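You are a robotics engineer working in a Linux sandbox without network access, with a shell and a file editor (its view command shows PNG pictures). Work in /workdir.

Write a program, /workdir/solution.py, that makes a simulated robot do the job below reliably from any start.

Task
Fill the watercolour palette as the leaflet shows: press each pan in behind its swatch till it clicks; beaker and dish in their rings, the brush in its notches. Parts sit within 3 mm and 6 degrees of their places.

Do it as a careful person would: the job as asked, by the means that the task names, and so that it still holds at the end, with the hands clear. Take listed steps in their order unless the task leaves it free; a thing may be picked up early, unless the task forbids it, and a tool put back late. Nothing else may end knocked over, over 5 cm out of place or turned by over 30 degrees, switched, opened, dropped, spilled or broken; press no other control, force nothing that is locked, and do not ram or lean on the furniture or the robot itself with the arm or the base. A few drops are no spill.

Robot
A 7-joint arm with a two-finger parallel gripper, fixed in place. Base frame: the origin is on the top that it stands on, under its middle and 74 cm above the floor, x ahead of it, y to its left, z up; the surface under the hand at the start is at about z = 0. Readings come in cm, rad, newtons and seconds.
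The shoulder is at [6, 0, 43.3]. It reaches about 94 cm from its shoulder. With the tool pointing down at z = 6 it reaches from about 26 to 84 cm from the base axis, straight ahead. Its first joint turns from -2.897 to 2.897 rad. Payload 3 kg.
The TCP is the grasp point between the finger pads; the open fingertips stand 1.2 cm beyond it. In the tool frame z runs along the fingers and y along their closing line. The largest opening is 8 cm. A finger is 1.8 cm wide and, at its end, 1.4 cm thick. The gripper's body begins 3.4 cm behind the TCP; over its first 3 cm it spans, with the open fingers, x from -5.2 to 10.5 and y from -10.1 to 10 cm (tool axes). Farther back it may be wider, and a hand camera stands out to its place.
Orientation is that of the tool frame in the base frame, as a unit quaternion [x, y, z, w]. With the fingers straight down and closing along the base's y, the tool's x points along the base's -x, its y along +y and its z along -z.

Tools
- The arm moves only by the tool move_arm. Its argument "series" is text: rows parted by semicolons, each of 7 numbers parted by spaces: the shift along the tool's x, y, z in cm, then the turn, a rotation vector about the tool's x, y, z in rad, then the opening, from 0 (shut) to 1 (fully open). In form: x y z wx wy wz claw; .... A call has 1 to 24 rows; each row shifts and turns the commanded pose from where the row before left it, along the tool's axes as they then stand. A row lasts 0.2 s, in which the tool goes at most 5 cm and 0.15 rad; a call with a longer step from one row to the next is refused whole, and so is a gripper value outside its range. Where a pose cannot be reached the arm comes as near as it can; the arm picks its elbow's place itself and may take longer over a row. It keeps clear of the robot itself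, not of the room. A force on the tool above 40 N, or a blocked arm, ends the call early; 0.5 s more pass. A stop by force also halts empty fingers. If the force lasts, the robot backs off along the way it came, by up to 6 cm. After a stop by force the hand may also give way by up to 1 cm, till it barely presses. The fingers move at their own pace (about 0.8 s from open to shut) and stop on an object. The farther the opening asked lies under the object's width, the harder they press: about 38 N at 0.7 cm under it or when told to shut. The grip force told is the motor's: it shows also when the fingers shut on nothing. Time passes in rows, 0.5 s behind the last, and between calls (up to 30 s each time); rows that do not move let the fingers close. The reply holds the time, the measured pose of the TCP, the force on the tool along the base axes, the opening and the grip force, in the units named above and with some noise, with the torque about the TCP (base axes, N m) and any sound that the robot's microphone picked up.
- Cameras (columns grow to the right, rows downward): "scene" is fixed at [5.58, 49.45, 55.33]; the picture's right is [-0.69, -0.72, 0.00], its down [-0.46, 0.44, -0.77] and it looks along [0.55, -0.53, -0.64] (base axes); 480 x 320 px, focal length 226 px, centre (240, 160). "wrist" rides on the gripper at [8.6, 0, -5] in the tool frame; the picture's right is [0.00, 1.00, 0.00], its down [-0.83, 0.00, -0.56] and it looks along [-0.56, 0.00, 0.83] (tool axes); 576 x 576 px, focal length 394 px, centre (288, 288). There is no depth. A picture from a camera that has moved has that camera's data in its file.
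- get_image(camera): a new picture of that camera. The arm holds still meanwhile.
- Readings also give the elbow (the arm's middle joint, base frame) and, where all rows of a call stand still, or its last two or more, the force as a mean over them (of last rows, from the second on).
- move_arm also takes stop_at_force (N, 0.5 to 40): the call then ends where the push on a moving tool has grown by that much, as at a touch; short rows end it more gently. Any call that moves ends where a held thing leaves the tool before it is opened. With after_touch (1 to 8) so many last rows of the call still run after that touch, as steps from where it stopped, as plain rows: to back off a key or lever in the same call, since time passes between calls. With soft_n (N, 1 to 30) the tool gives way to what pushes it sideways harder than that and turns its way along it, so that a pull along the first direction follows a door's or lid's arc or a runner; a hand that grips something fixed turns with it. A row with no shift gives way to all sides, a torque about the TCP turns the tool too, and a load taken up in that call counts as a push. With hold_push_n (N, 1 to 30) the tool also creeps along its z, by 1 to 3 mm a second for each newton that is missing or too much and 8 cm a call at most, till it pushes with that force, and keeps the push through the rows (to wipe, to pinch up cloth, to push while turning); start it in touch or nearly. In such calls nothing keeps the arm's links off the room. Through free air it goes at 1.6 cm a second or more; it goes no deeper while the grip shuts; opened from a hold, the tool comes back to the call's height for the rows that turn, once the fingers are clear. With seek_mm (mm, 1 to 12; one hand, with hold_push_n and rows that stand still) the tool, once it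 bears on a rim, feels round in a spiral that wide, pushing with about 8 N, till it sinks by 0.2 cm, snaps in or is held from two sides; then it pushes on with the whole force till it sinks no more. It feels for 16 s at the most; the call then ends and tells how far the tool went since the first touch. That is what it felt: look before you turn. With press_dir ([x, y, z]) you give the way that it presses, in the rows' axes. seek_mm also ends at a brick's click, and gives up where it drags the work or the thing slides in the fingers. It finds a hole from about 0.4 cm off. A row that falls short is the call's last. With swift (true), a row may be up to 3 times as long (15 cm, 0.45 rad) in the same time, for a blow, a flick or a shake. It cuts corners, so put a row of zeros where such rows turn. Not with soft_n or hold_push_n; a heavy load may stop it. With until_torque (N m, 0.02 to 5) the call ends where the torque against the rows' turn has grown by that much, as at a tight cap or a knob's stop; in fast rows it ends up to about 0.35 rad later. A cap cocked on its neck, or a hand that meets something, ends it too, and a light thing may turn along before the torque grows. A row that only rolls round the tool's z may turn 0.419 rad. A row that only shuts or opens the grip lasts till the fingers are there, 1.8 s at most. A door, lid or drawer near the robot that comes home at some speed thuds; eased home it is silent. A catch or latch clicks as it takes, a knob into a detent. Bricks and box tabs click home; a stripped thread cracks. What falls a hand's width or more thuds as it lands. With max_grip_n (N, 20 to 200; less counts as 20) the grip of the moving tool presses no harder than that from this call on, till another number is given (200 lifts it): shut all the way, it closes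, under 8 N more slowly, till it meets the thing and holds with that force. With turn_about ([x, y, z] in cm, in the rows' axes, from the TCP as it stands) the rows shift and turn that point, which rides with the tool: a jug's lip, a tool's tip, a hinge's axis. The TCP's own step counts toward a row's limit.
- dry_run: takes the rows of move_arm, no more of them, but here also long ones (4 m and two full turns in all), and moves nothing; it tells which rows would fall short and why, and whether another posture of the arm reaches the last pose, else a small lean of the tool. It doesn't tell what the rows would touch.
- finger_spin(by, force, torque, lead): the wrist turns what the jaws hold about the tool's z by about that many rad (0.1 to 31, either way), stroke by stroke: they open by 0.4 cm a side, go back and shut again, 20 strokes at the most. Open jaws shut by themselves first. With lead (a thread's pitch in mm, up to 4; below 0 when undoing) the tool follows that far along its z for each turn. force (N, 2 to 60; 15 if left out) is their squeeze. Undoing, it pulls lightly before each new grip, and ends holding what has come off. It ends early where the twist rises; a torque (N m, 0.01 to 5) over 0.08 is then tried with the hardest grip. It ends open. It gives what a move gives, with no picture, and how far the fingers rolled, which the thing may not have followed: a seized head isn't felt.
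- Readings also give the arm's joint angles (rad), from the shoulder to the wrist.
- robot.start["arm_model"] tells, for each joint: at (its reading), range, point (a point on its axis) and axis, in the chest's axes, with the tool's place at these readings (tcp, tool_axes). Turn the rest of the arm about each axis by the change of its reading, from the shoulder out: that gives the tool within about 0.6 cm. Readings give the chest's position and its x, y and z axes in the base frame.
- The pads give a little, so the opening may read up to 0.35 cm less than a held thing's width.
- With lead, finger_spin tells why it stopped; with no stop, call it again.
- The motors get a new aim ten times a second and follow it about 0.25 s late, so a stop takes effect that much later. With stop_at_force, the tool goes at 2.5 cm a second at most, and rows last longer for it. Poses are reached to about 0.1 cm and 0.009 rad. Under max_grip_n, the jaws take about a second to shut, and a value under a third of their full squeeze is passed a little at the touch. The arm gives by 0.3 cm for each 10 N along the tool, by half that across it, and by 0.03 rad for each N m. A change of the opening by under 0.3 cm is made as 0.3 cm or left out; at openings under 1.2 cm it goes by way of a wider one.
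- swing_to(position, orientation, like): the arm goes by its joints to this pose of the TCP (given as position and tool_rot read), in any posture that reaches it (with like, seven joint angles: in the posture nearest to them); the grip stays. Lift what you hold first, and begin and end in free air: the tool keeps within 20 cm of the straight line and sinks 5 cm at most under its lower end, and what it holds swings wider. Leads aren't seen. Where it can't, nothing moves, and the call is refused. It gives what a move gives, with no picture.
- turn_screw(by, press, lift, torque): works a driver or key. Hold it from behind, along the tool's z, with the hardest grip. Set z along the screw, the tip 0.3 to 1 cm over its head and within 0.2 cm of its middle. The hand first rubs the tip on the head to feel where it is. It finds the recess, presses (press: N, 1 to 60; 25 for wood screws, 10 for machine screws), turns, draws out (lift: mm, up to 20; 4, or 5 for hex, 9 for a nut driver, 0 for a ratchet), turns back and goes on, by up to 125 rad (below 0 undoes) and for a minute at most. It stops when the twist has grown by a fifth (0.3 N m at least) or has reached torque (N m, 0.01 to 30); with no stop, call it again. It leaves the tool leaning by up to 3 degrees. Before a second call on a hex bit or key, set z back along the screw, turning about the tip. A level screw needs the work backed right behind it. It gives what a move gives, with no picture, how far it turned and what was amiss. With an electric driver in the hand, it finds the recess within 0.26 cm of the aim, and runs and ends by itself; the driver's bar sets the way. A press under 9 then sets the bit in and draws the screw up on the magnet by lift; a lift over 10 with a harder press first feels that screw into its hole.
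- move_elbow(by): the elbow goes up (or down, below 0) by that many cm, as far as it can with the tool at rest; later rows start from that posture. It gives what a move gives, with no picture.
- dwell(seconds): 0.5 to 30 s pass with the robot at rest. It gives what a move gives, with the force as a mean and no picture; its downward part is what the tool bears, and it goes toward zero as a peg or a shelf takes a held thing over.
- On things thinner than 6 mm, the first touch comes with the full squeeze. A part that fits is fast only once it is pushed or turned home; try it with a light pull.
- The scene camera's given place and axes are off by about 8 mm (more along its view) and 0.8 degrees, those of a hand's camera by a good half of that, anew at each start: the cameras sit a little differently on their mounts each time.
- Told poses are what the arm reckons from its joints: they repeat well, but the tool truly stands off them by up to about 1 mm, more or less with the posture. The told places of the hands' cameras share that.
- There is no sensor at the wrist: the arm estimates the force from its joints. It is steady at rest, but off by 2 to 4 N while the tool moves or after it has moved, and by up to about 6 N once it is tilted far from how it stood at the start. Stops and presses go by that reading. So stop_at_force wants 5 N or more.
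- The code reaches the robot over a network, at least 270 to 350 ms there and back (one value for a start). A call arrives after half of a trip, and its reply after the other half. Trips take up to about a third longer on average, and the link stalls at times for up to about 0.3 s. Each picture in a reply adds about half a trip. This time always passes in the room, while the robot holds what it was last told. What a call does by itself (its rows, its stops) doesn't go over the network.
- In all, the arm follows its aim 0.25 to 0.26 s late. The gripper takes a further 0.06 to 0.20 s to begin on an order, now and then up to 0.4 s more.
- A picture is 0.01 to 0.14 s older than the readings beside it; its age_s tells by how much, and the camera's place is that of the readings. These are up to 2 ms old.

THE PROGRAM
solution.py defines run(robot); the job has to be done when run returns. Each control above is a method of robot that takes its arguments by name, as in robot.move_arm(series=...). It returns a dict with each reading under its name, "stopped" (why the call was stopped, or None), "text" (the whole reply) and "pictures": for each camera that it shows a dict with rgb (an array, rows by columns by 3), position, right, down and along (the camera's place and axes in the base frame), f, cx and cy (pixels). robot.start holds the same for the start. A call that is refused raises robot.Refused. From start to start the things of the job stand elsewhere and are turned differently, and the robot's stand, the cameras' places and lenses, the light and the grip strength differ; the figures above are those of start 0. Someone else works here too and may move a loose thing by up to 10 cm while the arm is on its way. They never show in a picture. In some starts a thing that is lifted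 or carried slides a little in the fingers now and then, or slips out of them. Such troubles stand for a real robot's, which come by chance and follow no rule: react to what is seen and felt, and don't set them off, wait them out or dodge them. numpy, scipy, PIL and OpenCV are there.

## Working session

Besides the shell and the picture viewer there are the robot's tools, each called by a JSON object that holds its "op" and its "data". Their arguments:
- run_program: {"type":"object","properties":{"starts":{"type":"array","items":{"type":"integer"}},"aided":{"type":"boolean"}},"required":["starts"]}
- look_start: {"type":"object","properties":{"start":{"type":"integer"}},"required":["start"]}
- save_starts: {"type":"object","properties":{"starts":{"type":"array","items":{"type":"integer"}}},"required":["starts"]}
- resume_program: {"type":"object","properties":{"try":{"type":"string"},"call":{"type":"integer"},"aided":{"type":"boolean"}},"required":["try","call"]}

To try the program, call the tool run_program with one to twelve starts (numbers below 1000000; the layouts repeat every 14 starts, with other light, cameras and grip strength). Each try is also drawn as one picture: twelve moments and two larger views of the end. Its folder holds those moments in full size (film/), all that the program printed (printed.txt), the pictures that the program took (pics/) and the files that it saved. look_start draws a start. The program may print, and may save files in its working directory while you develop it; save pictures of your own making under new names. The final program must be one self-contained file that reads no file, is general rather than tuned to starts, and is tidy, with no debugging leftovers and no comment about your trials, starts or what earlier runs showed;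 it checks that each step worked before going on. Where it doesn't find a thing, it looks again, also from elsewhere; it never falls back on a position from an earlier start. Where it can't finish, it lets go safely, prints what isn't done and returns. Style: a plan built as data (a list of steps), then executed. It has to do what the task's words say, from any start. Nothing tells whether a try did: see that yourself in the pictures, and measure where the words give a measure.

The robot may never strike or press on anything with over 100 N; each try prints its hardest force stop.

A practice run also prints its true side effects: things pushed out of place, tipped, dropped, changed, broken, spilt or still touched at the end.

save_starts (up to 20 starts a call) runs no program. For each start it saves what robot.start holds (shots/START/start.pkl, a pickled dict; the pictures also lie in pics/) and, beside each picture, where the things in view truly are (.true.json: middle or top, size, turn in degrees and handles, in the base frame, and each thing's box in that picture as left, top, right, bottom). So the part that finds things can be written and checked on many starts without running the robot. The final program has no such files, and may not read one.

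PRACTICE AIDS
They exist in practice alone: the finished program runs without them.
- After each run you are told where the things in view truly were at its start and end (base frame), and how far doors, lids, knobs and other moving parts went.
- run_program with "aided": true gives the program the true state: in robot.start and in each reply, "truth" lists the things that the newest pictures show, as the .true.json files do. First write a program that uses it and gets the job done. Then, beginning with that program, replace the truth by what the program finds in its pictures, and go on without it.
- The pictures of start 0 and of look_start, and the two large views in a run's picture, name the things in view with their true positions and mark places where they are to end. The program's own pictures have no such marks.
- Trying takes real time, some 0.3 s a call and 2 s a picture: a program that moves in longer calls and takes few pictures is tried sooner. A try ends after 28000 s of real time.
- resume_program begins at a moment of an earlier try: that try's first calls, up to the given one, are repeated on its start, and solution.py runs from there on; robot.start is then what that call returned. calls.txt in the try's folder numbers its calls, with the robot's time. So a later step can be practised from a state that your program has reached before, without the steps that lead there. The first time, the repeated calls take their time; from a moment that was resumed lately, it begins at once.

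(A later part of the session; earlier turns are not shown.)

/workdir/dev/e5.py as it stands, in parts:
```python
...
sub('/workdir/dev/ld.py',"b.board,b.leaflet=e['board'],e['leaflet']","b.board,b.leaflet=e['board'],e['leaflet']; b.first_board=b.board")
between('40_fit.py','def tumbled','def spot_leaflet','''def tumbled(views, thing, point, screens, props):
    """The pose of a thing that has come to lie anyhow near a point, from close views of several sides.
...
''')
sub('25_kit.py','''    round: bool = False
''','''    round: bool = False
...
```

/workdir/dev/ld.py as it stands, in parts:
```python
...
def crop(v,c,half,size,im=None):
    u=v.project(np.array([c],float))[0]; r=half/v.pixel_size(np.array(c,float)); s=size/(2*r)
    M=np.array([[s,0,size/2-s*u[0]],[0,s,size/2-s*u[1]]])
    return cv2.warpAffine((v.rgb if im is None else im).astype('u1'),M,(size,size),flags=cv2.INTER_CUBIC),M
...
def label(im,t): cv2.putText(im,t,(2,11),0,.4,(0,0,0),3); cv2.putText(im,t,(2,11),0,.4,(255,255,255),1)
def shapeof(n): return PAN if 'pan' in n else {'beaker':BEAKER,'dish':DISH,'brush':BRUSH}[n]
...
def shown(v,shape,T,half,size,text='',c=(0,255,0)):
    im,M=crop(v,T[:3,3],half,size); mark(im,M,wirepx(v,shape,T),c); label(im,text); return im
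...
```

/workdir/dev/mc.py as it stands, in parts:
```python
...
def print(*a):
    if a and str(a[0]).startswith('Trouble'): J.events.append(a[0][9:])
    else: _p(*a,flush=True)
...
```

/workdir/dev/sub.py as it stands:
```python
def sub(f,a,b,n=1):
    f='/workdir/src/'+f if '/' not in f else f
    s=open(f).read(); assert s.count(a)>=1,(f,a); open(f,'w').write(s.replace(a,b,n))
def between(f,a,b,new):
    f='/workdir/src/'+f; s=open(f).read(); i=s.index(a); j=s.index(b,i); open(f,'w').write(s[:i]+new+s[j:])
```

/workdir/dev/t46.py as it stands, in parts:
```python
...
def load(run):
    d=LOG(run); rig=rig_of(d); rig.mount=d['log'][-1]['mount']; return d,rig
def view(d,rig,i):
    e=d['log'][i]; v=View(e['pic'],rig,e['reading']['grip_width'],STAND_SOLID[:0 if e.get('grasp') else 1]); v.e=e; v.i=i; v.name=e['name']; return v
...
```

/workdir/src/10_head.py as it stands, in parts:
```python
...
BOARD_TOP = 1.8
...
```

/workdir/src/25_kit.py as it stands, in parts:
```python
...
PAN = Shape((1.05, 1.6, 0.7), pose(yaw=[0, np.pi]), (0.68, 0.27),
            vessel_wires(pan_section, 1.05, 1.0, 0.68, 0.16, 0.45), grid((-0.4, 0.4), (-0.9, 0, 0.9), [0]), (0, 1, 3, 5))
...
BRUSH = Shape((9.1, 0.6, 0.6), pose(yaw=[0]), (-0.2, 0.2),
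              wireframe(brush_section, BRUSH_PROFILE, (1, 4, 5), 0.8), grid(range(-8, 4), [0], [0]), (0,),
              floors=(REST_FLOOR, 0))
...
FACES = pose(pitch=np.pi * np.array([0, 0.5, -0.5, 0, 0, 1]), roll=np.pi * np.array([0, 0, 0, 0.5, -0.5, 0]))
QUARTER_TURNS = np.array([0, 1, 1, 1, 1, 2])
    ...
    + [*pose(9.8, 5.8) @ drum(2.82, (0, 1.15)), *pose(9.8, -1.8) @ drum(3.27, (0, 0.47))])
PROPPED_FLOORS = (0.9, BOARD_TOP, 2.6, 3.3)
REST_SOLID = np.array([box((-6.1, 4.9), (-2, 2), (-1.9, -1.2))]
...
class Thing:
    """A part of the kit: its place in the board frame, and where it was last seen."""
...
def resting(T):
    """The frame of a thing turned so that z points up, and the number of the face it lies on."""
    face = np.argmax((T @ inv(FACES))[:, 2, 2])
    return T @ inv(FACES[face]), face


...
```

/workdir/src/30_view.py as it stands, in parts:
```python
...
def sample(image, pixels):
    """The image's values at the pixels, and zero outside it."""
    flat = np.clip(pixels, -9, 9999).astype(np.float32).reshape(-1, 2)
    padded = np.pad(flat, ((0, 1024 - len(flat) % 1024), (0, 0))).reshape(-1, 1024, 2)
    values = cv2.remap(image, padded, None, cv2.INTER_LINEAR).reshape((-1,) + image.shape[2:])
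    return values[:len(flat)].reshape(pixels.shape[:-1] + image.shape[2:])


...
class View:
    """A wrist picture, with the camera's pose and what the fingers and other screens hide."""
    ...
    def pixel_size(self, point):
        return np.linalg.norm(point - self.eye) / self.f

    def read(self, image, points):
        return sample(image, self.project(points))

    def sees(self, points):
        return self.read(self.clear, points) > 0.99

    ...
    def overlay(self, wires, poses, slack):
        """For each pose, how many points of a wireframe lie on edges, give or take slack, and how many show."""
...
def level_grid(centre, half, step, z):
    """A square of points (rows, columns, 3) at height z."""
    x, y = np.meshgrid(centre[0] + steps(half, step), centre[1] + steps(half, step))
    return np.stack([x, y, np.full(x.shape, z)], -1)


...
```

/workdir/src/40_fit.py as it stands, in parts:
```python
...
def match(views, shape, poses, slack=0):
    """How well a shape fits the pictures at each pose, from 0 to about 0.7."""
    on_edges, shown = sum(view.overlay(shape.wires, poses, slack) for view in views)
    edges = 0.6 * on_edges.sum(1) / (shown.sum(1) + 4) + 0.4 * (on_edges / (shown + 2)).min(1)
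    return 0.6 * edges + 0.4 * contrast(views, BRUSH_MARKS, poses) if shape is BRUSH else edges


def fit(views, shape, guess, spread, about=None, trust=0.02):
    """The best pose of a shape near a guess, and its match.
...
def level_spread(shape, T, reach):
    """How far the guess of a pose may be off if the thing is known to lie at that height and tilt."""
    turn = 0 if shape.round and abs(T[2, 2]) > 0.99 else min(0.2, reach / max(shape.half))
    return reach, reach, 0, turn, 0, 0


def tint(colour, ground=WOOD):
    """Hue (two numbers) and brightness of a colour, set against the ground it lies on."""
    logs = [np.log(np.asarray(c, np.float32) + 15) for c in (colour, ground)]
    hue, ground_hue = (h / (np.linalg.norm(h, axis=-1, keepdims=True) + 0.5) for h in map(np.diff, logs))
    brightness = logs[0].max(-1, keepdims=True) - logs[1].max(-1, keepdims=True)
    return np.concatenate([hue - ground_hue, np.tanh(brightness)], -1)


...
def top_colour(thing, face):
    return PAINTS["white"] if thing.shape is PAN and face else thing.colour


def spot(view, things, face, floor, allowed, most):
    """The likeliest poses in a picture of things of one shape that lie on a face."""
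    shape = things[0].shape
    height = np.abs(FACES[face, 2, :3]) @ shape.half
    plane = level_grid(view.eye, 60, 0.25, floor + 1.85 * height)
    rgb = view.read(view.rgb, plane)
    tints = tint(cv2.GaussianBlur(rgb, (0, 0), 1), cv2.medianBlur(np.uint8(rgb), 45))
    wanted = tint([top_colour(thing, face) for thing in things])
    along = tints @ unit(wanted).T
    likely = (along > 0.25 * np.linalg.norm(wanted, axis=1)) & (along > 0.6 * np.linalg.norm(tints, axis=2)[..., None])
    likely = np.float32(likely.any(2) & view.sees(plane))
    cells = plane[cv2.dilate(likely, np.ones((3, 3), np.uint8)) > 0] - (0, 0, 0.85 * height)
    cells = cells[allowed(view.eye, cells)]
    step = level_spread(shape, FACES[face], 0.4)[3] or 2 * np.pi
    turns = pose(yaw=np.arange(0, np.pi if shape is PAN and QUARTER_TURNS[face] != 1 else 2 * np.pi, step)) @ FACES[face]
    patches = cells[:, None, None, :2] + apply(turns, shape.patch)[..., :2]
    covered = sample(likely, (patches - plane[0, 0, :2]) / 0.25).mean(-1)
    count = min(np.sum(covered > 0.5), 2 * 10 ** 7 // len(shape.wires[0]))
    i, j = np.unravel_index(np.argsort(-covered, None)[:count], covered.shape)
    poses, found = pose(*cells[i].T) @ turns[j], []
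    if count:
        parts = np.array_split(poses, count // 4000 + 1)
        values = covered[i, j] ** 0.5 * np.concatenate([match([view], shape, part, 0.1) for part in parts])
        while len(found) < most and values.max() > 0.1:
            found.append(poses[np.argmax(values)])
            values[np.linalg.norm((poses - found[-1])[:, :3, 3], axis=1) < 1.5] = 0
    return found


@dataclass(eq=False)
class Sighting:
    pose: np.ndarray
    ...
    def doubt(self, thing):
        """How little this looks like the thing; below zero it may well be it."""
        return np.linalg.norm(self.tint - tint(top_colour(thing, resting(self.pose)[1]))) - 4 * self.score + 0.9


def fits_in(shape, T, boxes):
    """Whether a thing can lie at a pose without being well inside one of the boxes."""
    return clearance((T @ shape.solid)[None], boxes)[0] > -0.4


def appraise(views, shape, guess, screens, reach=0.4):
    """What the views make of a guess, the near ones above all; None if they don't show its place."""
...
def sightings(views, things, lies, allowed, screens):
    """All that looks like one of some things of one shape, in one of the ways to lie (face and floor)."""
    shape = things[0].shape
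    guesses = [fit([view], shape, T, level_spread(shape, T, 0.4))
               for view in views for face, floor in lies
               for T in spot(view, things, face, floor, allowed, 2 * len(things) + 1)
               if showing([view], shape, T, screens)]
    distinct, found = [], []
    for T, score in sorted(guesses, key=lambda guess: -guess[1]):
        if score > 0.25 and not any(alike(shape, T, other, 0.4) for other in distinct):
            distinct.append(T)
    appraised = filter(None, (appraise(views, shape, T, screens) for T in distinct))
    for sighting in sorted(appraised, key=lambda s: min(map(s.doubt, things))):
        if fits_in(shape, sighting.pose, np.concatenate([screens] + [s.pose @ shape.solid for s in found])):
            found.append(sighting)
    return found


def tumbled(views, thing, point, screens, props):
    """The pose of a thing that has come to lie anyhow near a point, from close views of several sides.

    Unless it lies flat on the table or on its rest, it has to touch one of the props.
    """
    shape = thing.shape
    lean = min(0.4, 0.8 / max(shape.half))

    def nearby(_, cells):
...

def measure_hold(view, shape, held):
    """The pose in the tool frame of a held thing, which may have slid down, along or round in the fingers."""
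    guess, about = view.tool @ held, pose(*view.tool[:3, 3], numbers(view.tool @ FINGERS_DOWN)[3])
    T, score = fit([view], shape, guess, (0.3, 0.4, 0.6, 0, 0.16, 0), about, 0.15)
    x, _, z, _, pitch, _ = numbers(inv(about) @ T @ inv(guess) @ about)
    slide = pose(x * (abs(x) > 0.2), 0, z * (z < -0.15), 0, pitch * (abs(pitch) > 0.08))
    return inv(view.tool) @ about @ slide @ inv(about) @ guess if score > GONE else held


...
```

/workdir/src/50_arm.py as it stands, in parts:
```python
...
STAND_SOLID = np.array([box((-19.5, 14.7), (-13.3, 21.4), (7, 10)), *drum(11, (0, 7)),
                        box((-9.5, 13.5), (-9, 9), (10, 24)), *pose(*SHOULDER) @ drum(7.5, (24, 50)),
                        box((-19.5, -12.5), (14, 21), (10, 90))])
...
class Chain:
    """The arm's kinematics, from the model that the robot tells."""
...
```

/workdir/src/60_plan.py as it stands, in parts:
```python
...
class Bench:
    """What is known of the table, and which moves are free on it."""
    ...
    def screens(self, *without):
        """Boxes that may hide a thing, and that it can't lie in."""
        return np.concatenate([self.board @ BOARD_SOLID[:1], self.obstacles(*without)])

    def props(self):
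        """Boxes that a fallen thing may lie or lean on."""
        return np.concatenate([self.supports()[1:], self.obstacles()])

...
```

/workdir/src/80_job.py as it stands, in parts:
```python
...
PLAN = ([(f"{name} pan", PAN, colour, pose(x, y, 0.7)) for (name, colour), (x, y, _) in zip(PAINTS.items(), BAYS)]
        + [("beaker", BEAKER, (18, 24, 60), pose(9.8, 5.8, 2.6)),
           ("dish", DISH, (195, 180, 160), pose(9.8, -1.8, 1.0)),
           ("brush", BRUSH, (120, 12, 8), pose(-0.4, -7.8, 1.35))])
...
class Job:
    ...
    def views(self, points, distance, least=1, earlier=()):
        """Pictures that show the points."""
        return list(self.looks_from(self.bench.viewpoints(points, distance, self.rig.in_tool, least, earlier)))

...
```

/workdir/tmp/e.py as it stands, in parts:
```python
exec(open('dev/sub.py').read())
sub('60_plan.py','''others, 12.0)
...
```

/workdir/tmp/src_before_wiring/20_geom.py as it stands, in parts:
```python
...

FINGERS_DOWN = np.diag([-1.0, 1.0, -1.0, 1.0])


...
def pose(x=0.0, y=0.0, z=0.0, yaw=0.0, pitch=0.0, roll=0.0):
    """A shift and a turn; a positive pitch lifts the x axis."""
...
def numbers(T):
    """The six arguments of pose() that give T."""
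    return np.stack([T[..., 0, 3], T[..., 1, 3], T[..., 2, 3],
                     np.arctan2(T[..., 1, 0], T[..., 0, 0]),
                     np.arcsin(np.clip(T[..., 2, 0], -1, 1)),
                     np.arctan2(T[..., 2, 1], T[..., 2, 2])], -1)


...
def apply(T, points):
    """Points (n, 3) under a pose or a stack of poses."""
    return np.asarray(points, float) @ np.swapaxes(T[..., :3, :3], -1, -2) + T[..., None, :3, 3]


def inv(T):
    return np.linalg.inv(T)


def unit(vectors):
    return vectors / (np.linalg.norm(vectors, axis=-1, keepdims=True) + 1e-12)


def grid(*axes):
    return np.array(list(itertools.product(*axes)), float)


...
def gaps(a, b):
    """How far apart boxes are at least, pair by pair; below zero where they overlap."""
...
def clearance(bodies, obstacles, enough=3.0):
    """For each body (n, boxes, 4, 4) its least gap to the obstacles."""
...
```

```bash
cd /workdir && cat > dev/cs.py <<'EOF'
exec(open('/workdir/dev/ld.py').read())
CASES=pickle.load(open('/workdir/tmp/cases.pkl','rb')); START=pickle.load(open('/workdir/runs/019_start25/log.pkl','rb'))['start']
def case(n):
    c=CASES[n]; b=Bench(Chain(START),[Thing(*p) for p in PLAN]); b.board=b.first_board=c['board']; b.leaflet=c['leaflet']; b.rest=c['rest']
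    for t in b.things: t.pose=c['poses'][t.name]; t.done=t.name in c['done']
    t=next(t for t in b.things if t.name==c['name']); V=[]
    for name,p,w in c['pics']:
        v=View({**p,'rgb':cv2.imdecode(p['rgb'],1)},c['rig'],w,STAND_SOLID[:1]); v.name=name; V.append(v)
    return c,b,t,V
def triple(c,b,V):
    """the first three study views that show the truth, else the three nearest views that do"""
    p=np.array(c['truth']['centre']); ok=[v for v in V if v.sees(p+grid((-1.5,1.5),(-1.5,1.5),[0])).all()]
    S=[v for v in V if v.name=='study']
    for k in range(0,len(S)-2,3):
        if all(v in ok for v in S[k:k+3]): return S[k:k+3]
    out=[]
    for v in sorted(ok,key=lambda v:v.pixel_size(p)):
        if all(np.linalg.norm(v.eye-o.eye)>9 for o in out): out.append(v)
    return out[:3]
EOF
cat > dev/t47.py <<'EOF'
exec(open('/workdir/dev/cs.py').read())
rows=[];ims=[]
for n in [1,3,5,7,9,11,12,15,16,17,21,27,29,30,31,35,43,49]:
    c,b,t,V=case(n); W=triple(c,b,V); p=np.array(c['truth']['centre'])
    print(n,c['name'],apply(inv(c['board']),[p])[0].round(1),c['truth']['tilt'],[(v.name[:2],int(np.linalg.norm(v.eye-p))) for v in W])
    r=[crop(v,p,3.5 if t.shape is PAN else 1.3*max(t.shape.half)+2,150)[0] for v in W]; label(r[0],f"{n} {c['name'][:6]} {c['truth']['tilt']}")
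    ims.append(np.hstack(r+[r[0]*0]*(3-len(r))))
cv2.imwrite('tmp/a.png',np.vstack([np.hstack(ims[i:i+3]) for i in range(0,18,3)])[...,::-1]); print(c['truth'])
EOF
OMP_NUM_THREADS=1 python dev/t47.py
```

```text
1 dish [-9.   2.8  2. ] 26 [('st', 27), ('st', 25), ('st', 27)]
3 blue pan [-9.2  2.2  1.9] 23 [('st', 23), ('st', 23), ('st', 23)]
5 green pan [-1.8 -7.8  0.7] 180 [('st', 25), ('st', 26), ('st', 23)]
7 black pan [6.  0.8 0.9] 16 [('st', 24), ('st', 24), ('st', 24)]
9 white pan [1.5 1.8 1.1] 90 [('se', 32)]
11 red pan [ 6.  -8.3  0.7] 0 [('st', 22), ('st', 23), ('st', 27)]
12 pink pan [-5.3 -0.4  1. ] 13 [('st', 21), ('st', 23), ('st', 26)]
15 orange pan [-9.3 -4.4  1. ] 11 [('st', 22), ('st', 24), ('st', 27)]
16 pink pan [-3.   1.9  1.6] 90 [('se', 22), ('se', 31), ('st', 34)]
17 blue pan [ 3.2 -3.8  1.1] 13 [('se', 26), ('se', 29), ('se', 32)]
21 black pan [ 4.9 -6.3  0.7] 180 [('st', 24), ('st', 27), ('st', 35)]
27 grey pan [ 0.6 -1.5  1.1] 3 [('st', 15), ('st', 26), ('se', 28)]
29 beaker [13.4 12.7  0.4] 90 [('st', 24), ('st', 26), ('st', 29)]
30 dish [15.2  4.3  0.6] 38 [('st', 24), ('st', 26), ('st', 29)]
31 brush [-14.7  -1.7   1.2] 34 [('st', 29), ('st', 28), ('st', 36)]
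35 pink pan [0.1 8.4 1.3] 95 [('se', 27), ('se', 30), ('st', 33)]
43 white pan [-6.8 -5.   0.7] 0 [('st', 22), ('se', 24), ('st', 27)]
49 brush [-17.7   0.1   0.8] 127 [('st', 29), ('st', 31), ('st', 34)]
{'name': 'mop brush', 'centre': [65.7, 23.0, 2.6], 'size': [18.2, 1.2, 1.2], 'yaw': 175.0, 'tilt': 127, 'foot_top_z': [1.5, 3.6]}
```

View /workdir/tmp/a.png

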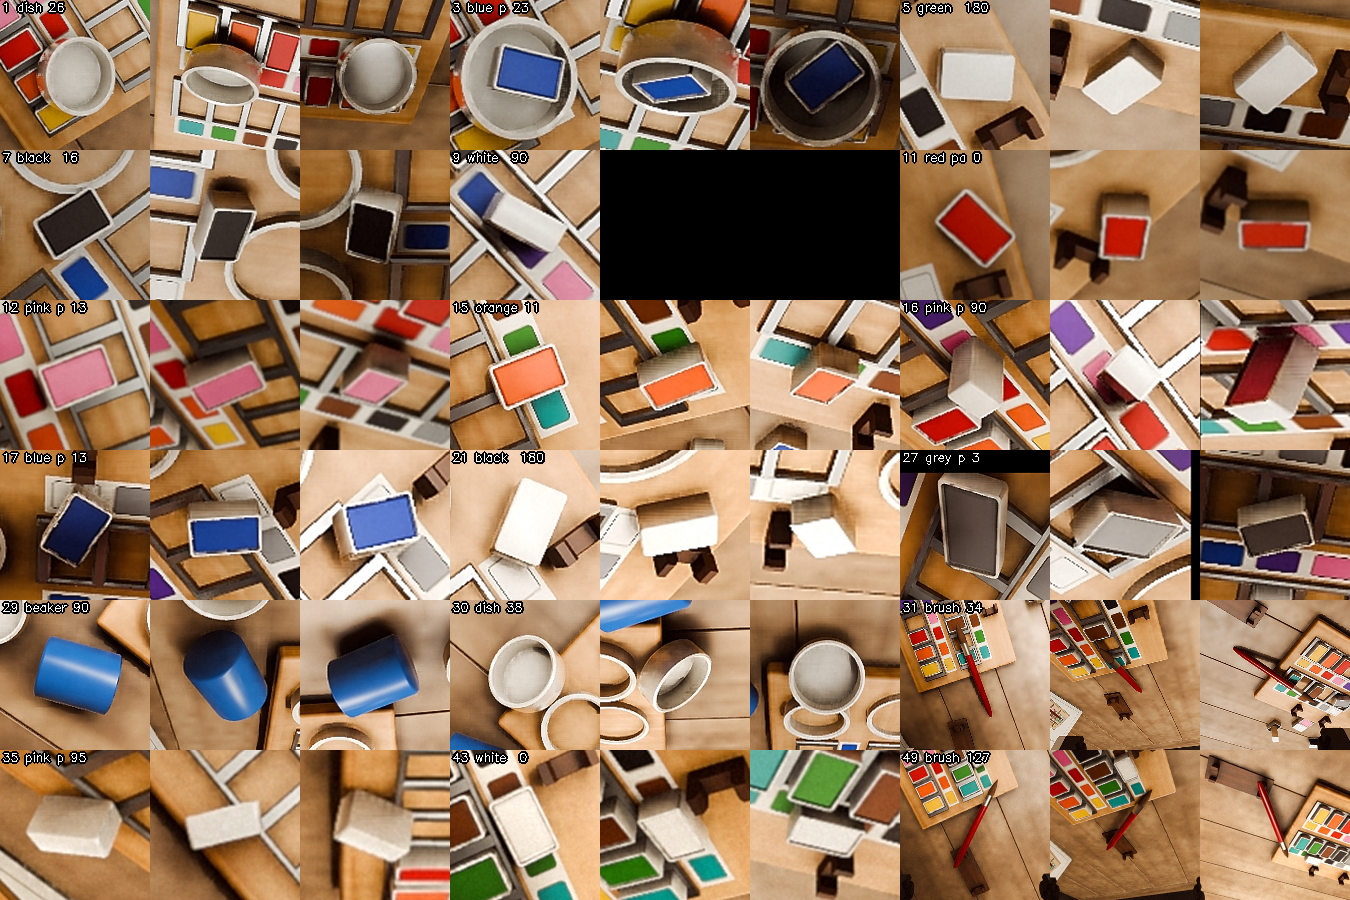

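```bash
cd /workdir && cp -r src tmp/src_ctx6 && cat > tmp/new_tumbled.py <<'EOF'
def likely_cells(view, plane, colours):
    """Which points of a level grid the picture shows in one of the colours."""
    rgb = view.read(view.rgb, plane)
    tints, wanted = tint(cv2.GaussianBlur(rgb, (0, 0), 1), cv2.medianBlur(np.uint8(rgb), 45)), tint(colours)
    along = tints @ unit(wanted).T
    likely = (along > 0.25 * np.linalg.norm(wanted, axis=1)) & (along > 0.6 * np.linalg.norm(tints, axis=2)[..., None])
    return np.float32(likely.any(2) & view.sees(plane))


def spot(views, things, face, floor, allowed, most):
    """The likeliest poses, by all the pictures at once, of things of one shape that lie on a face."""
    shape = things[0].shape
    height = np.abs(FACES[face, 2, :3]) @ shape.half
    plane = level_grid(views[0].eye, 60, 0.25, floor + 1.85 * height)
    likely = np.mean([likely_cells(view, plane, [top_colour(thing, face) for thing in things]) for view in views], 0)
    cells = plane[cv2.dilate(likely, np.ones((3, 3), np.uint8)) > 0.3] - (0, 0, 0.85 * height)
    cells = cells[allowed(cells)]
    step = level_spread(shape, FACES[face], 0.4)[3] or 2 * np.pi
    turns = pose(yaw=np.arange(0, np.pi if shape is PAN and QUARTER_TURNS[face] != 1 else 2 * np.pi, step)) @ FACES[face]
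    patches = cells[:, None, None, :2] + apply(turns, shape.patch)[..., :2]
    covered = sample(likely, (patches - plane[0, 0, :2]) / 0.25).mean(-1)
    count = min(np.sum(covered > 0.5 / len(views) ** 0.5), 2 * 10 ** 7 // len(shape.wires[0]))
    i, j = np.unravel_index(np.argsort(-covered, None)[:count], covered.shape)
    poses, found = pose(*cells[i].T) @ turns[j], []
    if count:
        parts = np.array_split(poses, count // 4000 + 1)
        values = covered[i, j] ** 0.5 * np.concatenate([match(views, shape, part, 0.1) for part in parts])
        while len(found) < most and values.max() > 0.06:
            found.append(poses[np.argmax(values)])
            values[np.linalg.norm((poses - found[-1])[:, :3, 3], axis=1) < 1.5] = 0
    return found


def floor_range(points, props, radius):
    """The height of what is right under each point, and that of the highest thing within a radius of it."""
    tops = props[:, 2, 3] + np.abs(props[:, 2, :3]).sum(1)
    sizes = np.linalg.norm(props[:, :3, :3], axis=1)
    level = np.repeat(points[None], len(props), 0)
    level[..., 2] = props[:, 2, 3:]
    local = (level - props[:, None, :3, 3]) @ (props[:, :3, :3] / sizes[:, None])
    apart = np.linalg.norm(np.maximum(0, np.abs(local) - sizes[:, None]), axis=2)
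    return [(tops[:, None] * (apart <= r)).max(0) for r in (0, radius)]


def candidates(views, thing, point, radius, screens, props):
    shape = thing.shape
    lean = min(0.4, 0.8 / max(shape.half))
    out = []
    for face, floor in itertools.product(shape.faces, shape.floors + (0.6, 1.2, 1.8, 2.3, 2.8, 3.3)):
        def allowed(cells):
            good = np.linalg.norm((cells - point)[:, :2], axis=1) < radius
            under, beside = floor_range(cells[good], props, max(shape.half))
            good[good] = (floor > under - 0.6) & (floor < beside + 0.3)
            return good
        for T in spot(views, [thing], face, floor, allowed, 2):
            spread = level_spread(shape, T, 0.4)
            flat, flat_score = fit(views, shape, T, spread)
            out.append((face, floor, flat, flat_score))
    return out
EOF
cat > dev/t48.py <<'EOF'
exec(open('/workdir/dev/cs.py').read()); exec(open('tmp/new_tumbled.py').read())
import pickle
R={}
for n in map(int,sys.argv[1:]):
    c,b,t,V=case(n); W=triple(c,b,V); p=np.array(c['truth']['centre']); t0=time.time()
    if len(W)<3: continue
    C=candidates(W,t,p+(1,1,0),9,b.screens(),b.props()); t1=time.time(); shape=t.shape; lean=min(0.4, 0.8 / max(shape.half)); rows=[]
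    for k,(face,floor,flat,fs) in enumerate(sorted(C,key=lambda x:-x[3])[:14]):
        sp=level_spread(shape,flat,.4)
        T,_=fit(W,shape,flat,(0.4, 0.4, 0.4, sp[3] / 2, 0, 0)); T,s=fit(W,shape,T,(0.2, 0.2, 0.2, sp[3] / 2, lean, lean))
        rows.append((s,k,face,floor,fs,T,flat))
    rows.sort(key=lambda r:-r[0]); R[n]=rows
    print(n,c['name'],c['truth']['tilt'],len(C),'%.0f %.0f s'%(t1-t0,time.time()-t1)); seen=[]
    for s,k,face,floor,fs,T,flat in rows:
        if any(np.linalg.norm(T[:3,3]-o[:3,3])<.4 and T[:3,2]@o[:3,2]>.95 for o in seen) or len(seen)>2: continue
        seen.append(T); si=appraise(W,shape,T,b.screens(),0)
        print('   #%d f%d %.1f  %.2f>%.2f err %.2f tilt %.0f'%(k,face,floor,fs,s,np.linalg.norm(T[:3,3]-p),np.degrees(np.arccos(T[2,2]))),si and 'doubt %.2f'%si.doubt(t),'' if fits_in(shape,T,b.screens()) else 'IN')
pickle.dump(R,open('tmp/r48_%s.pkl'%sys.argv[1],'wb'))
EOF
export OMP_NUM_THREADS=1; (python dev/t48.py 1 5 7 11 12 15 16 17 > tmp/o1 2>&1 &  python dev/t48.py 21 27 29 30 31 35 43 49 > tmp/o2 2>&1; wait); cat tmp/o1 tmp/o2
```

```text
1 dish 26 26 10 5 s
   #10 f0 3.3  0.21>0.39 err 0.10 tilt 25 doubt -0.97 
   #8 f5 3.3  0.23>0.36 err 0.10 tilt 156 doubt -0.49 
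   #6 f1 2.8  0.25>0.29 err 7.75 tilt 91 doubt 0.02 
5 green pan 180 11 9 5 s
   #0 f5 1.8  0.40>0.42 err 0.10 tilt 177 doubt -0.72 
   #1 f1 1.8  0.26>0.32 err 7.64 tilt 85 doubt 0.29 
   #7 f1 2.8  0.17>0.27 err 9.19 tilt 106 doubt -0.18 IN
7 black pan 16 27 10 7 s
   #3 f5 2.8  0.25>0.50 err 9.70 tilt 178 doubt -0.74 IN
   #1 f0 2.3  0.27>0.40 err 0.14 tilt 11 doubt -0.75 
   #13 f1 2.8  0.17>0.33 err 8.83 tilt 104 doubt -0.22 IN
11 red pan 0 10 8 5 s
   #0 f0 1.8  0.44>0.49 err 0.09 tilt 5 doubt -0.85 
   #1 f1 3.3  0.19>0.35 err 4.60 tilt 99 doubt -0.05 
   #6 f1 2.8  0.16>0.32 err 5.07 tilt 99 doubt 0.46 
12 pink pan 13 27 11 7 s
   #7 f0 2.8  0.23>0.45 err 6.65 tilt 2 doubt -0.27 IN
   #4 f0 2.3  0.30>0.44 err 0.06 tilt 11 doubt -0.76 
   #6 f5 2.8  0.28>0.44 err 6.63 tilt 177 doubt -0.38 IN
15 orange pan 11 25 9 6 s
   #2 f5 0.6  0.25>0.45 err 11.95 tilt 177 doubt -0.55 IN
   #10 f5 2.8  0.18>0.44 err 10.15 tilt 178 None IN
   #0 f0 2.3  0.30>0.44 err 0.05 tilt 11 doubt -0.57 
16 pink pan 90 22 9 6 s
   #9 f3 2.3  0.20>0.39 err 0.14 tilt 91 doubt -0.34 
   #5 f1 2.8  0.21>0.32 err 5.93 tilt 98 doubt 0.29 
   #10 f3 3.3  0.20>0.31 err 7.42 tilt 97 doubt 0.42 
17 blue pan 13 26 9 6 s
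   #1 f0 2.3  0.35>0.47 err 0.06 tilt 13 doubt -0.72 
   #6 f0 2.8  0.24>0.47 err 9.74 tilt 1 doubt -0.18 IN
   #7 f5 2.8  0.23>0.45 err 0.14 tilt 167 doubt -0.02 
21 black pan 180 15 7 6 s
   #0 f5 1.8  0.43>0.48 err 0.11 tilt 176 doubt -0.64 
   #12 f0 1.8  0.14>0.29 err 6.79 tilt 7 doubt 0.48 IN
   #13 f0 3.3  0.13>0.27 err 9.29 tilt 30 doubt 0.53 
27 grey pan 3 26 12 6 s
   #2 f0 1.8  0.41>0.53 err 6.28 tilt 1 doubt -0.43 IN
   #1 f0 2.3  0.44>0.52 err 5.95 tilt 1 doubt -0.42 IN
   #3 f0 3.3  0.40>0.51 err 5.57 tilt 1 doubt -0.37 IN
29 beaker 90 17 7 12 s
   #8 f1 1.2  0.21>0.53 err 0.13 tilt 90 doubt -0.44 
   #0 f1 0.0  0.43>0.44 err 0.16 tilt 90 doubt -0.16 
   #2 f1 1.8  0.24>0.32 err 9.97 tilt 102 doubt 1.19 IN
30 dish 38 31 9 7 s
   #8 f0 1.2  0.23>0.48 err 0.11 tilt 37 doubt -1.15 
   #0 f5 1.8  0.29>0.34 err 0.22 tilt 174 doubt -0.23 IN
   #1 f5 0.0  0.27>0.31 err 1.77 tilt 178 None IN
31 brush 34 16 14 16 s
   #0 f0 0.0  0.31>0.37 err 2.76 tilt 1 None IN
   #10 f0 1.3  0.25>0.34 err 3.28 tilt 1 None IN
   #2 f0 2.3  0.29>0.30 err 5.99 tilt 2 doubt -0.11 IN
35 pink pan 95 41 10 5 s
   #1 f1 2.8  0.45>0.50 err 7.69 tilt 90 doubt -0.95 
   #2 f1 1.8  0.44>0.48 err 7.55 tilt 90 doubt -0.94 
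   #0 f1 2.3  0.47>0.48 err 7.20 tilt 90 doubt -0.94 
43 white pan 0 24 10 5 s
   #12 f5 2.3  0.20>0.30 err 0.20 tilt 176 doubt -0.20 
   #0 f0 1.8  0.29>0.29 err 0.12 tilt 0 doubt -0.05 
   #8 f1 1.8  0.20>0.29 err 8.09 tilt 96 doubt 0.00 IN
49 brush 127 16 19 15 s
   #1 f0 2.3  0.53>0.62 err 0.10 tilt 1 doubt -1.28 
   #5 f0 0.6  0.38>0.43 err 1.04 tilt 2 doubt -0.60 IN
   #6 f0 1.8  0.35>0.37 err 5.26 tilt 3 doubt -0.32 
```

```bash
cd /workdir && cat > tmp/edit.py <<'EOF'
exec(open('dev/sub.py').read())
between('40_fit.py','def spot(view, things','@dataclass(eq=False)\nclass Sighting','''def tinted(view, plane, colours):
    """Which points of a level grid the picture shows in one of the colours."""
    rgb = view.read(view.rgb, plane)
    tints, wanted = tint(cv2.GaussianBlur(rgb, (0, 0), 1), cv2.medianBlur(np.uint8(rgb), 45)), tint(colours)
    along = tints @ unit(wanted).T
    likely = (along > 0.25 * np.linalg.norm(wanted, axis=1)) & (along > 0.6 * np.linalg.norm(tints, axis=2)[..., None])
    return np.float32(likely.any(2) & view.sees(plane))


def spot(views, things, face, floor, allowed, most):
    """The likeliest poses, by all the pictures at once, of things of one shape that lie on a face."""
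    shape = things[0].shape
    height = np.abs(FACES[face, 2, :3]) @ shape.half
    plane = level_grid(views[0].eye, 60, 0.25, floor + 1.85 * height)
    likely = np.mean([tinted(view, plane, [top_colour(thing, face) for thing in things]) for view in views], 0)
    cells = plane[cv2.dilate(likely, np.ones((3, 3), np.uint8)) > 0] - (0, 0, 0.85 * height)
    cells = cells[allowed(cells)]
    period = np.pi if shape is PAN and QUARTER_TURNS[face] != 1 else 2 * np.pi
    turns = pose(yaw=np.arange(0, period, level_spread(shape, FACES[face], 0.4)[3] or period)) @ FACES[face]
    patches = cells[:, None, None, :2] + apply(turns, shape.patch)[..., :2]
    covered = sample(likely, (patches - plane[0, 0, :2]) / 0.25).mean(-1)
    count = min(np.sum(covered > 0.5 / len(views) ** 0.5), 2 * 10 ** 7 // len(shape.wires[0]))
    i, j = np.unravel_index(np.argsort(-covered, None)[:count], covered.shape)
    poses, found = pose(*cells[i].T) @ turns[j], []
    if count:
        parts = np.array_split(poses, count // 4000 + 1)
        values = covered[i, j] ** 0.5 * np.concatenate([match(views, shape, part, 0.1) for part in parts])
        while len(found) < most and values.max() > 0.1 / len(views) ** 0.5:
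            found.append(poses[np.argmax(values)])
            values[np.linalg.norm((poses - found[-1])[:, :3, 3], axis=1) < 1.5] = 0
    return found


''')
sub('40_fit.py','for T in spot(view, things, face, floor, allowed, 2 * len(things) + 1)','for T in spot([view], things, face, floor, partial(allowed, view.eye), 2 * len(things) + 1)')
between('40_fit.py','def tumbled(','def measure_hold','''def settle(views, shape, guess, props):
    """The pose near a level guess at which a thing lies: flat on a known floor, or else leaning on a prop."""
    turn = level_spread(shape, guess, 0.4)[3] / 2
    T, _ = fit(views, shape, guess, (0.4, 0.4, 0.4, turn, 0, 0))
    lying, face = resting(T)
    about = pose(*numbers(lying)[:4])
    T, score = fit(views, shape, T, (0.2, 0.2, 0.2, turn, 0.3, 0.3 * (shape is not BRUSH)), about)
    options = [(T, score / 1.12)] if clearance((T @ shape.solid)[None], props)[0] < 0.4 else []
    x, y, z, yaw = numbers(T @ inv(FACES[face]))[:4]
    for height in np.add(shape.floors + (BOARD_TOP,), np.abs(FACES[face, 2, :3]) @ shape.half):
        if abs(height - z) < 0.5:
            flat = pose(x, y, height, yaw) @ FACES[face]
            options.append(fit(views, shape, flat, level_spread(shape, flat, 0.2)))
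    return max(options, key=lambda option: option[1], default=(None, 0))[0]


def tumbled(views, thing, point, screens, props):
    """All that looks like a thing lying anyhow near a point, in close views of several sides."""
    shape = thing.shape

    def allowed(floor, cells):
        good = np.linalg.norm((cells - point)[:, :2], axis=1) < 10
        gap = clearance(pose(*cells[good].T)[:, None] @ SPECK, props, 10.0)
        good[good] = (gap > min(shape.half) - 0.4) & ((gap < max(shape.half)) | (floor in shape.floors))
        return good

    guesses = [fit(views, shape, T, level_spread(shape, T, 0.4))
               for face, floor in itertools.product(shape.faces, shape.floors + PROPPED_FLOORS)
               for T in spot(views, [thing], face, floor, partial(allowed, floor), 2)]
    poses = [settle(views, shape, T, props) for T, _ in sorted(guesses, key=lambda guess: -guess[1])[:16]]
    return list(filter(None, (appraise(views, shape, T, screens, 0) for T in poses
                              if T is not None and fits_in(shape, T, screens))))


''')
sub('25_kit.py','PROPPED_FLOORS = (0.9, BOARD_TOP, 2.6, 3.3)','PROPPED_FLOORS = (0.6, 1.2, BOARD_TOP, 2.3, 2.8, 3.3)')
sub('20_geom.py','FINGERS_DOWN = np.diag([-1.0, 1.0, -1.0, 1.0])','FINGERS_DOWN = np.diag([-1.0, 1.0, -1.0, 1.0])\nSPECK = np.diag([0.01, 0.01, 0.01, 1.0])')
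EOF
python tmp/edit.py && cat > dev/t49.py <<'EOF'
exec(open('/workdir/dev/cs.py').read())
R={}
for n in range(int(sys.argv[1]),len(CASES),2) if len(sys.argv)==2 else map(int,sys.argv[2:]):
    if n in (18,20,22,23,24,25,26): continue
    c,b,t,V=case(n); W=triple(c,b,V); p=np.array(c['truth']['centre']); t0=time.time(); shape=t.shape
    if len(W)<3: continue
    S=tumbled(W,t,p+(1,1,0),b.screens(),b.props()); rows=[]
    for s in S:
        on,sh=sum(v.overlay(shape.wires,s.pose[None],0) for v in W).sum((1,2))
        rows.append(dict(T=s.pose,score=s.score,tint=s.tint,doubt=s.doubt(t),on=on,sh=sh,err=np.linalg.norm(s.pose[:3,3]-p),tilt=np.degrees(np.arccos(min(1,s.pose[2,2]))),face=resting(s.pose)[1]))
    R[n]=dict(rows=rows,name=c['name'],tilt=c['truth']['tilt'],dt=time.time()-t0,lost=sum(x is None for x in c['poses'].values()))
pickle.dump(R,open('tmp/r49_%s.pkl'%sys.argv[1],'wb'))
EOF
cat > dev/t50.py <<'EOF'
exec(open('/workdir/dev/ld.py').read())
R={**pickle.load(open('tmp/r49_0.pkl','rb')),**pickle.load(open('tmp/r49_1.pkl','rb'))}
for n in sorted(R):
    r=R[n]; sh=shapeof(r['name']); good=lambda x:x['err']<.35 and (abs(x['tilt']-r['tilt'])<10 or sh is BRUSH)
    ev=lambda x:(x['on']/x['sh']-.2)*x['sh']**.5/sh.wires[0].size**.5-.1*x['doubt']
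    def best(L): 
        if not L: return '-'.ljust(38)
        x=min(L,key=lambda x:x['doubt']); return 'd%5.2f ev%5.2f s%.2f e%4.1f t%3.0f f%d'%(x['doubt'],max(map(ev,L)),x['score'],x['err'],x['tilt'],x['face'])
    print('%2d %-7s%3d L%d %2.0fs'%(n,r['name'][:6],r['tilt'],r['lost'],r['dt']),best([x for x in r['rows'] if good(x)]),'|',best([x for x in r['rows'] if not good(x)]))
EOF
export OMP_NUM_THREADS=1; (python dev/t49.py 0 > tmp/o1 2>&1 &  python dev/t49.py 1 > tmp/o2 2>&1; wait); cat tmp/o1 tmp/o2; python dev/t50.py
```

```text
 0 beaker  91 L1  9s d-0.71 ev 0.22 s0.61 e 0.2 t 90 f1 | d 0.81 ev-0.05 s0.23 e 6.3 t 92 f1
 1 dish    26 L1 23s d-0.97 ev 0.25 s0.50 e 0.1 t 25 f0 | d-0.49 ev 0.15 s0.38 e 0.1 t156 f5
 2 purple  90 L1  8s d-0.93 ev 0.28 s0.48 e 0.1 t 90 f1 | d-0.51 ev 0.13 s0.37 e 0.8 t 90 f3
 3 blue p  23 L1 20s d-0.80 ev 0.28 s0.46 e 0.1 t 22 f0 | d-0.12 ev 0.14 s0.43 e 0.3 t160 f5
 4 teal p   0 L1  6s d-1.17 ev 0.37 s0.53 e 0.1 t  0 f0 | -                                     
 5 green  180 L1 22s d-0.87 ev 0.23 s0.47 e 0.1 t180 f5 | d 0.17 ev 0.08 s0.27 e 9.0 t164 f5
 6 brown  180 L1  7s d-0.92 ev 0.23 s0.48 e 0.1 t180 f5 | -                                     
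 7 black   16 L1 24s d-0.77 ev 0.26 s0.44 e 0.1 t 17 f0 | d 0.24 ev 0.04 s0.25 e 5.9 t 94 f1
 8 grey p  90 L1 15s d-1.07 ev 0.25 s0.51 e 0.1 t 90 f3 | d 0.03 ev 0.05 s0.24 e 1.1 t180 f5
10 brush    4 L1 13s d-1.03 ev 0.21 s0.60 e 0.1 t  0 f0 | d-0.24 ev 0.06 s0.41 e 5.3 t  0 f0
11 red pa   0 L1 18s d-0.70 ev 0.28 s0.46 e 0.1 t  0 f0 | d-0.01 ev 0.12 s0.32 e 4.6 t 99 f1
12 pink p  13 L1 20s d-0.74 ev 0.29 s0.45 e 0.1 t 11 f0 | d-0.35 ev 0.20 s0.42 e 0.2 t172 f5
13 pink p   0 L1 13s d-0.96 ev 0.33 s0.49 e 0.1 t  0 f0 | d-0.63 ev 0.28 s0.51 e 0.1 t180 f5
14 yellow   0 L1 16s d-0.88 ev 0.32 s0.49 e 0.0 t  0 f0 | d-0.75 ev 0.28 s0.50 e10.7 t108 f3
15 orange  11 L1 18s d-0.59 ev 0.27 s0.45 e 0.1 t 11 f0 | d 0.22 ev 0.04 s0.27 e10.4 t 90 f3
16 pink p  90 L1 21s d-0.43 ev 0.18 s0.38 e 0.1 t 90 f3 | d-0.07 ev 0.08 s0.35 e 8.3 t 98 f3
17 blue p  13 L2 20s d-0.72 ev 0.31 s0.47 e 0.1 t 14 f0 | d-0.53 ev 0.22 s0.40 e 8.4 t 91 f3
19 green   90 L3 17s d-0.77 ev 0.28 s0.44 e 0.1 t 90 f1 | d-0.37 ev 0.13 s0.39 e 9.5 t 96 f3
21 black  180 L4 19s d-0.49 ev 0.22 s0.41 e 0.1 t180 f5 | d 0.12 ev 0.06 s0.30 e 9.4 t 92 f3
27 grey p   3 L4 29s d-0.33 ev 0.24 s0.44 e 0.1 t  2 f0 | d-0.30 ev 0.22 s0.39 e10.5 t180 f5
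28 white    0 L4 17s d-0.42 ev 0.17 s0.36 e 0.0 t  0 f0 | d-0.44 ev 0.16 s0.35 e 0.1 t180 f5
29 beaker  90 L4 28s -                                      | d 0.65 ev 0.01 s0.40 e 7.8 t 92 f1
30 dish    38 L4 19s d-1.15 ev 0.34 s0.54 e 0.1 t 37 f0 | d-0.09 ev 0.09 s0.29 e 8.0 t 89 f1
31 brush   34 L4 30s d-1.01 ev 0.21 s0.62 e 0.1 t 18 f0 | d-0.31 ev 0.04 s0.45 e 0.4 t 13 f0
32 orange  90 L1 17s d-0.76 ev 0.25 s0.44 e 0.1 t 90 f3 | d-0.26 ev 0.12 s0.30 e 0.7 t172 f5
33 orange  90 L1  8s d-0.69 ev 0.25 s0.47 e 0.1 t 90 f3 | d 0.78 ev-0.06 s0.17 e 0.9 t 90 f1
34 orange   0 L1  6s d-0.76 ev 0.28 s0.46 e 0.0 t  0 f0 | -                                     
35 pink p  95 L1 25s d-0.79 ev 0.30 s0.44 e 0.1 t 91 f1 | d-1.02 ev 0.36 s0.58 e 8.7 t 90 f1
36 pink p  90 L1  7s d-0.84 ev 0.27 s0.46 e 0.1 t 90 f1 | d-0.06 ev 0.05 s0.28 e 0.5 t180 f5
37 pink p   0 L1  7s d-0.74 ev 0.27 s0.46 e 0.0 t  0 f0 | d-0.57 ev 0.24 s0.47 e 0.2 t180 f5
38 blue p   0 L1 17s d-1.09 ev 0.37 s0.52 e 0.1 t  0 f0 | d-0.08 ev 0.19 s0.45 e 0.1 t180 f5
39 green   90 L1 17s d-0.81 ev 0.29 s0.44 e 0.1 t 90 f1 | d-0.50 ev 0.18 s0.37 e 0.4 t173 f5
40 green   90 L1  9s d-0.84 ev 0.27 s0.46 e 0.1 t 90 f1 | d 0.25 ev-0.01 s0.27 e 1.5 t 90 f3
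41 green    0 L1  6s d-1.08 ev 0.35 s0.51 e 0.0 t  0 f0 | -                                     
42 black    0 L1 20s d-1.07 ev 0.37 s0.52 e 0.0 t  0 f0 | d-0.56 ev 0.24 s0.39 e 1.3 t  1 f0
43 white    0 L1 23s d-0.05 ev 0.08 s0.29 e 0.1 t  0 f0 | d-0.20 ev 0.09 s0.31 e 0.2 t176 f5
44 beaker  90 L2 17s d-0.47 ev 0.22 s0.58 e 0.1 t 90 f1 | d 0.29 ev 0.05 s0.37 e 0.7 t 90 f1
45 beaker  90 L2 12s d-0.59 ev 0.24 s0.60 e 0.1 t 90 f1 | d 0.38 ev-0.03 s0.23 e 1.8 t 90 f1
46 beaker   0 L2  9s d-1.29 ev 0.35 s0.63 e 0.0 t  0 f0 | d-1.31 ev 0.31 s0.62 e 0.1 t180 f5
47 dish     0 L2 21s d-1.07 ev 0.34 s0.55 e 0.1 t  0 f0 | d-0.56 ev 0.17 s0.42 e 0.2 t180 f5
48 dish     0 L2 23s d-1.13 ev 0.34 s0.56 e 0.0 t  0 f0 | d-0.70 ev 0.21 s0.44 e 0.3 t177 f5
49 brush  127 L2 37s d-1.32 ev 0.23 s0.60 e 0.2 t  0 f0 | d-0.38 ev 0.04 s0.37 e 5.2 t  0 f0
50 beaker   0 L1  8s d-1.32 ev 0.37 s0.65 e 0.1 t  0 f0 | d-0.92 ev 0.26 s0.55 e 0.1 t180 f5
51 yellow   0 L1 17s d-0.85 ev 0.32 s0.48 e 0.0 t  0 f0 | d-0.31 ev 0.12 s0.39 e10.8 t 95 f1
52 orange   0 L1 11s d-1.24 ev 0.45 s0.59 e 0.1 t  0 f0 | d-0.45 ev 0.31 s0.49 e 0.9 t 90 f3
```

```bash
cd /workdir && cat > dev/t51.py <<'EOF'
exec(open('/workdir/dev/cs.py').read())
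R={**pickle.load(open('tmp/r49_0.pkl','rb')),**pickle.load(open('tmp/r49_1.pkl','rb'))}
ims=[]
for n,far in ((14,1),(35,1),(27,1),(19,1),(51,1),(43,0),(28,0),(42,.1)):
    c,b,t,V=case(n); W=triple(c,b,V); x=min((x for x in R[n]['rows'] if (x['err']>far if far else x['face']==0)),key=lambda x:x['doubt'])
    ims.append(np.hstack([shown(v,t.shape,x['T'],3.5,200,f"{n} {x['doubt']:.2f}") for v in W]))
cv2.imwrite('tmp/a.png',np.vstack([np.hstack(ims[i:i+2]) for i in range(0,8,2)])[...,::-1])
c,b,t,V=case(29); p=np.array(c['truth']['centre']); print(c['truth'], numbers(inv(b.board)@b.leaflet), apply(inv(b.board),[c['all']['leaflet']['centre']]))
P=b.props(); g=gaps(np.repeat((pose(*p)@SPECK)[None],len(P),0),P); print(np.sort(g)[:4],np.argsort(g)[:4],len(P))
EOF
OMP_NUM_THREADS=1 python dev/t51.py
```

```text
{'name': 'water beaker', 'centre': [52.6, -7.8, 2.2], 'size': [4.5, 4.5, 5.2], 'yaw': 155.0, 'tilt': 90, 'foot_top_z': [-0.4, 4.9]} [-6.035 19.513 -1.8    0.113  0.     1.103] [[-6.769 29.018 11.485]]
[2.685 4.185 4.597 4.601] [ 0 39  7  6] 44
```

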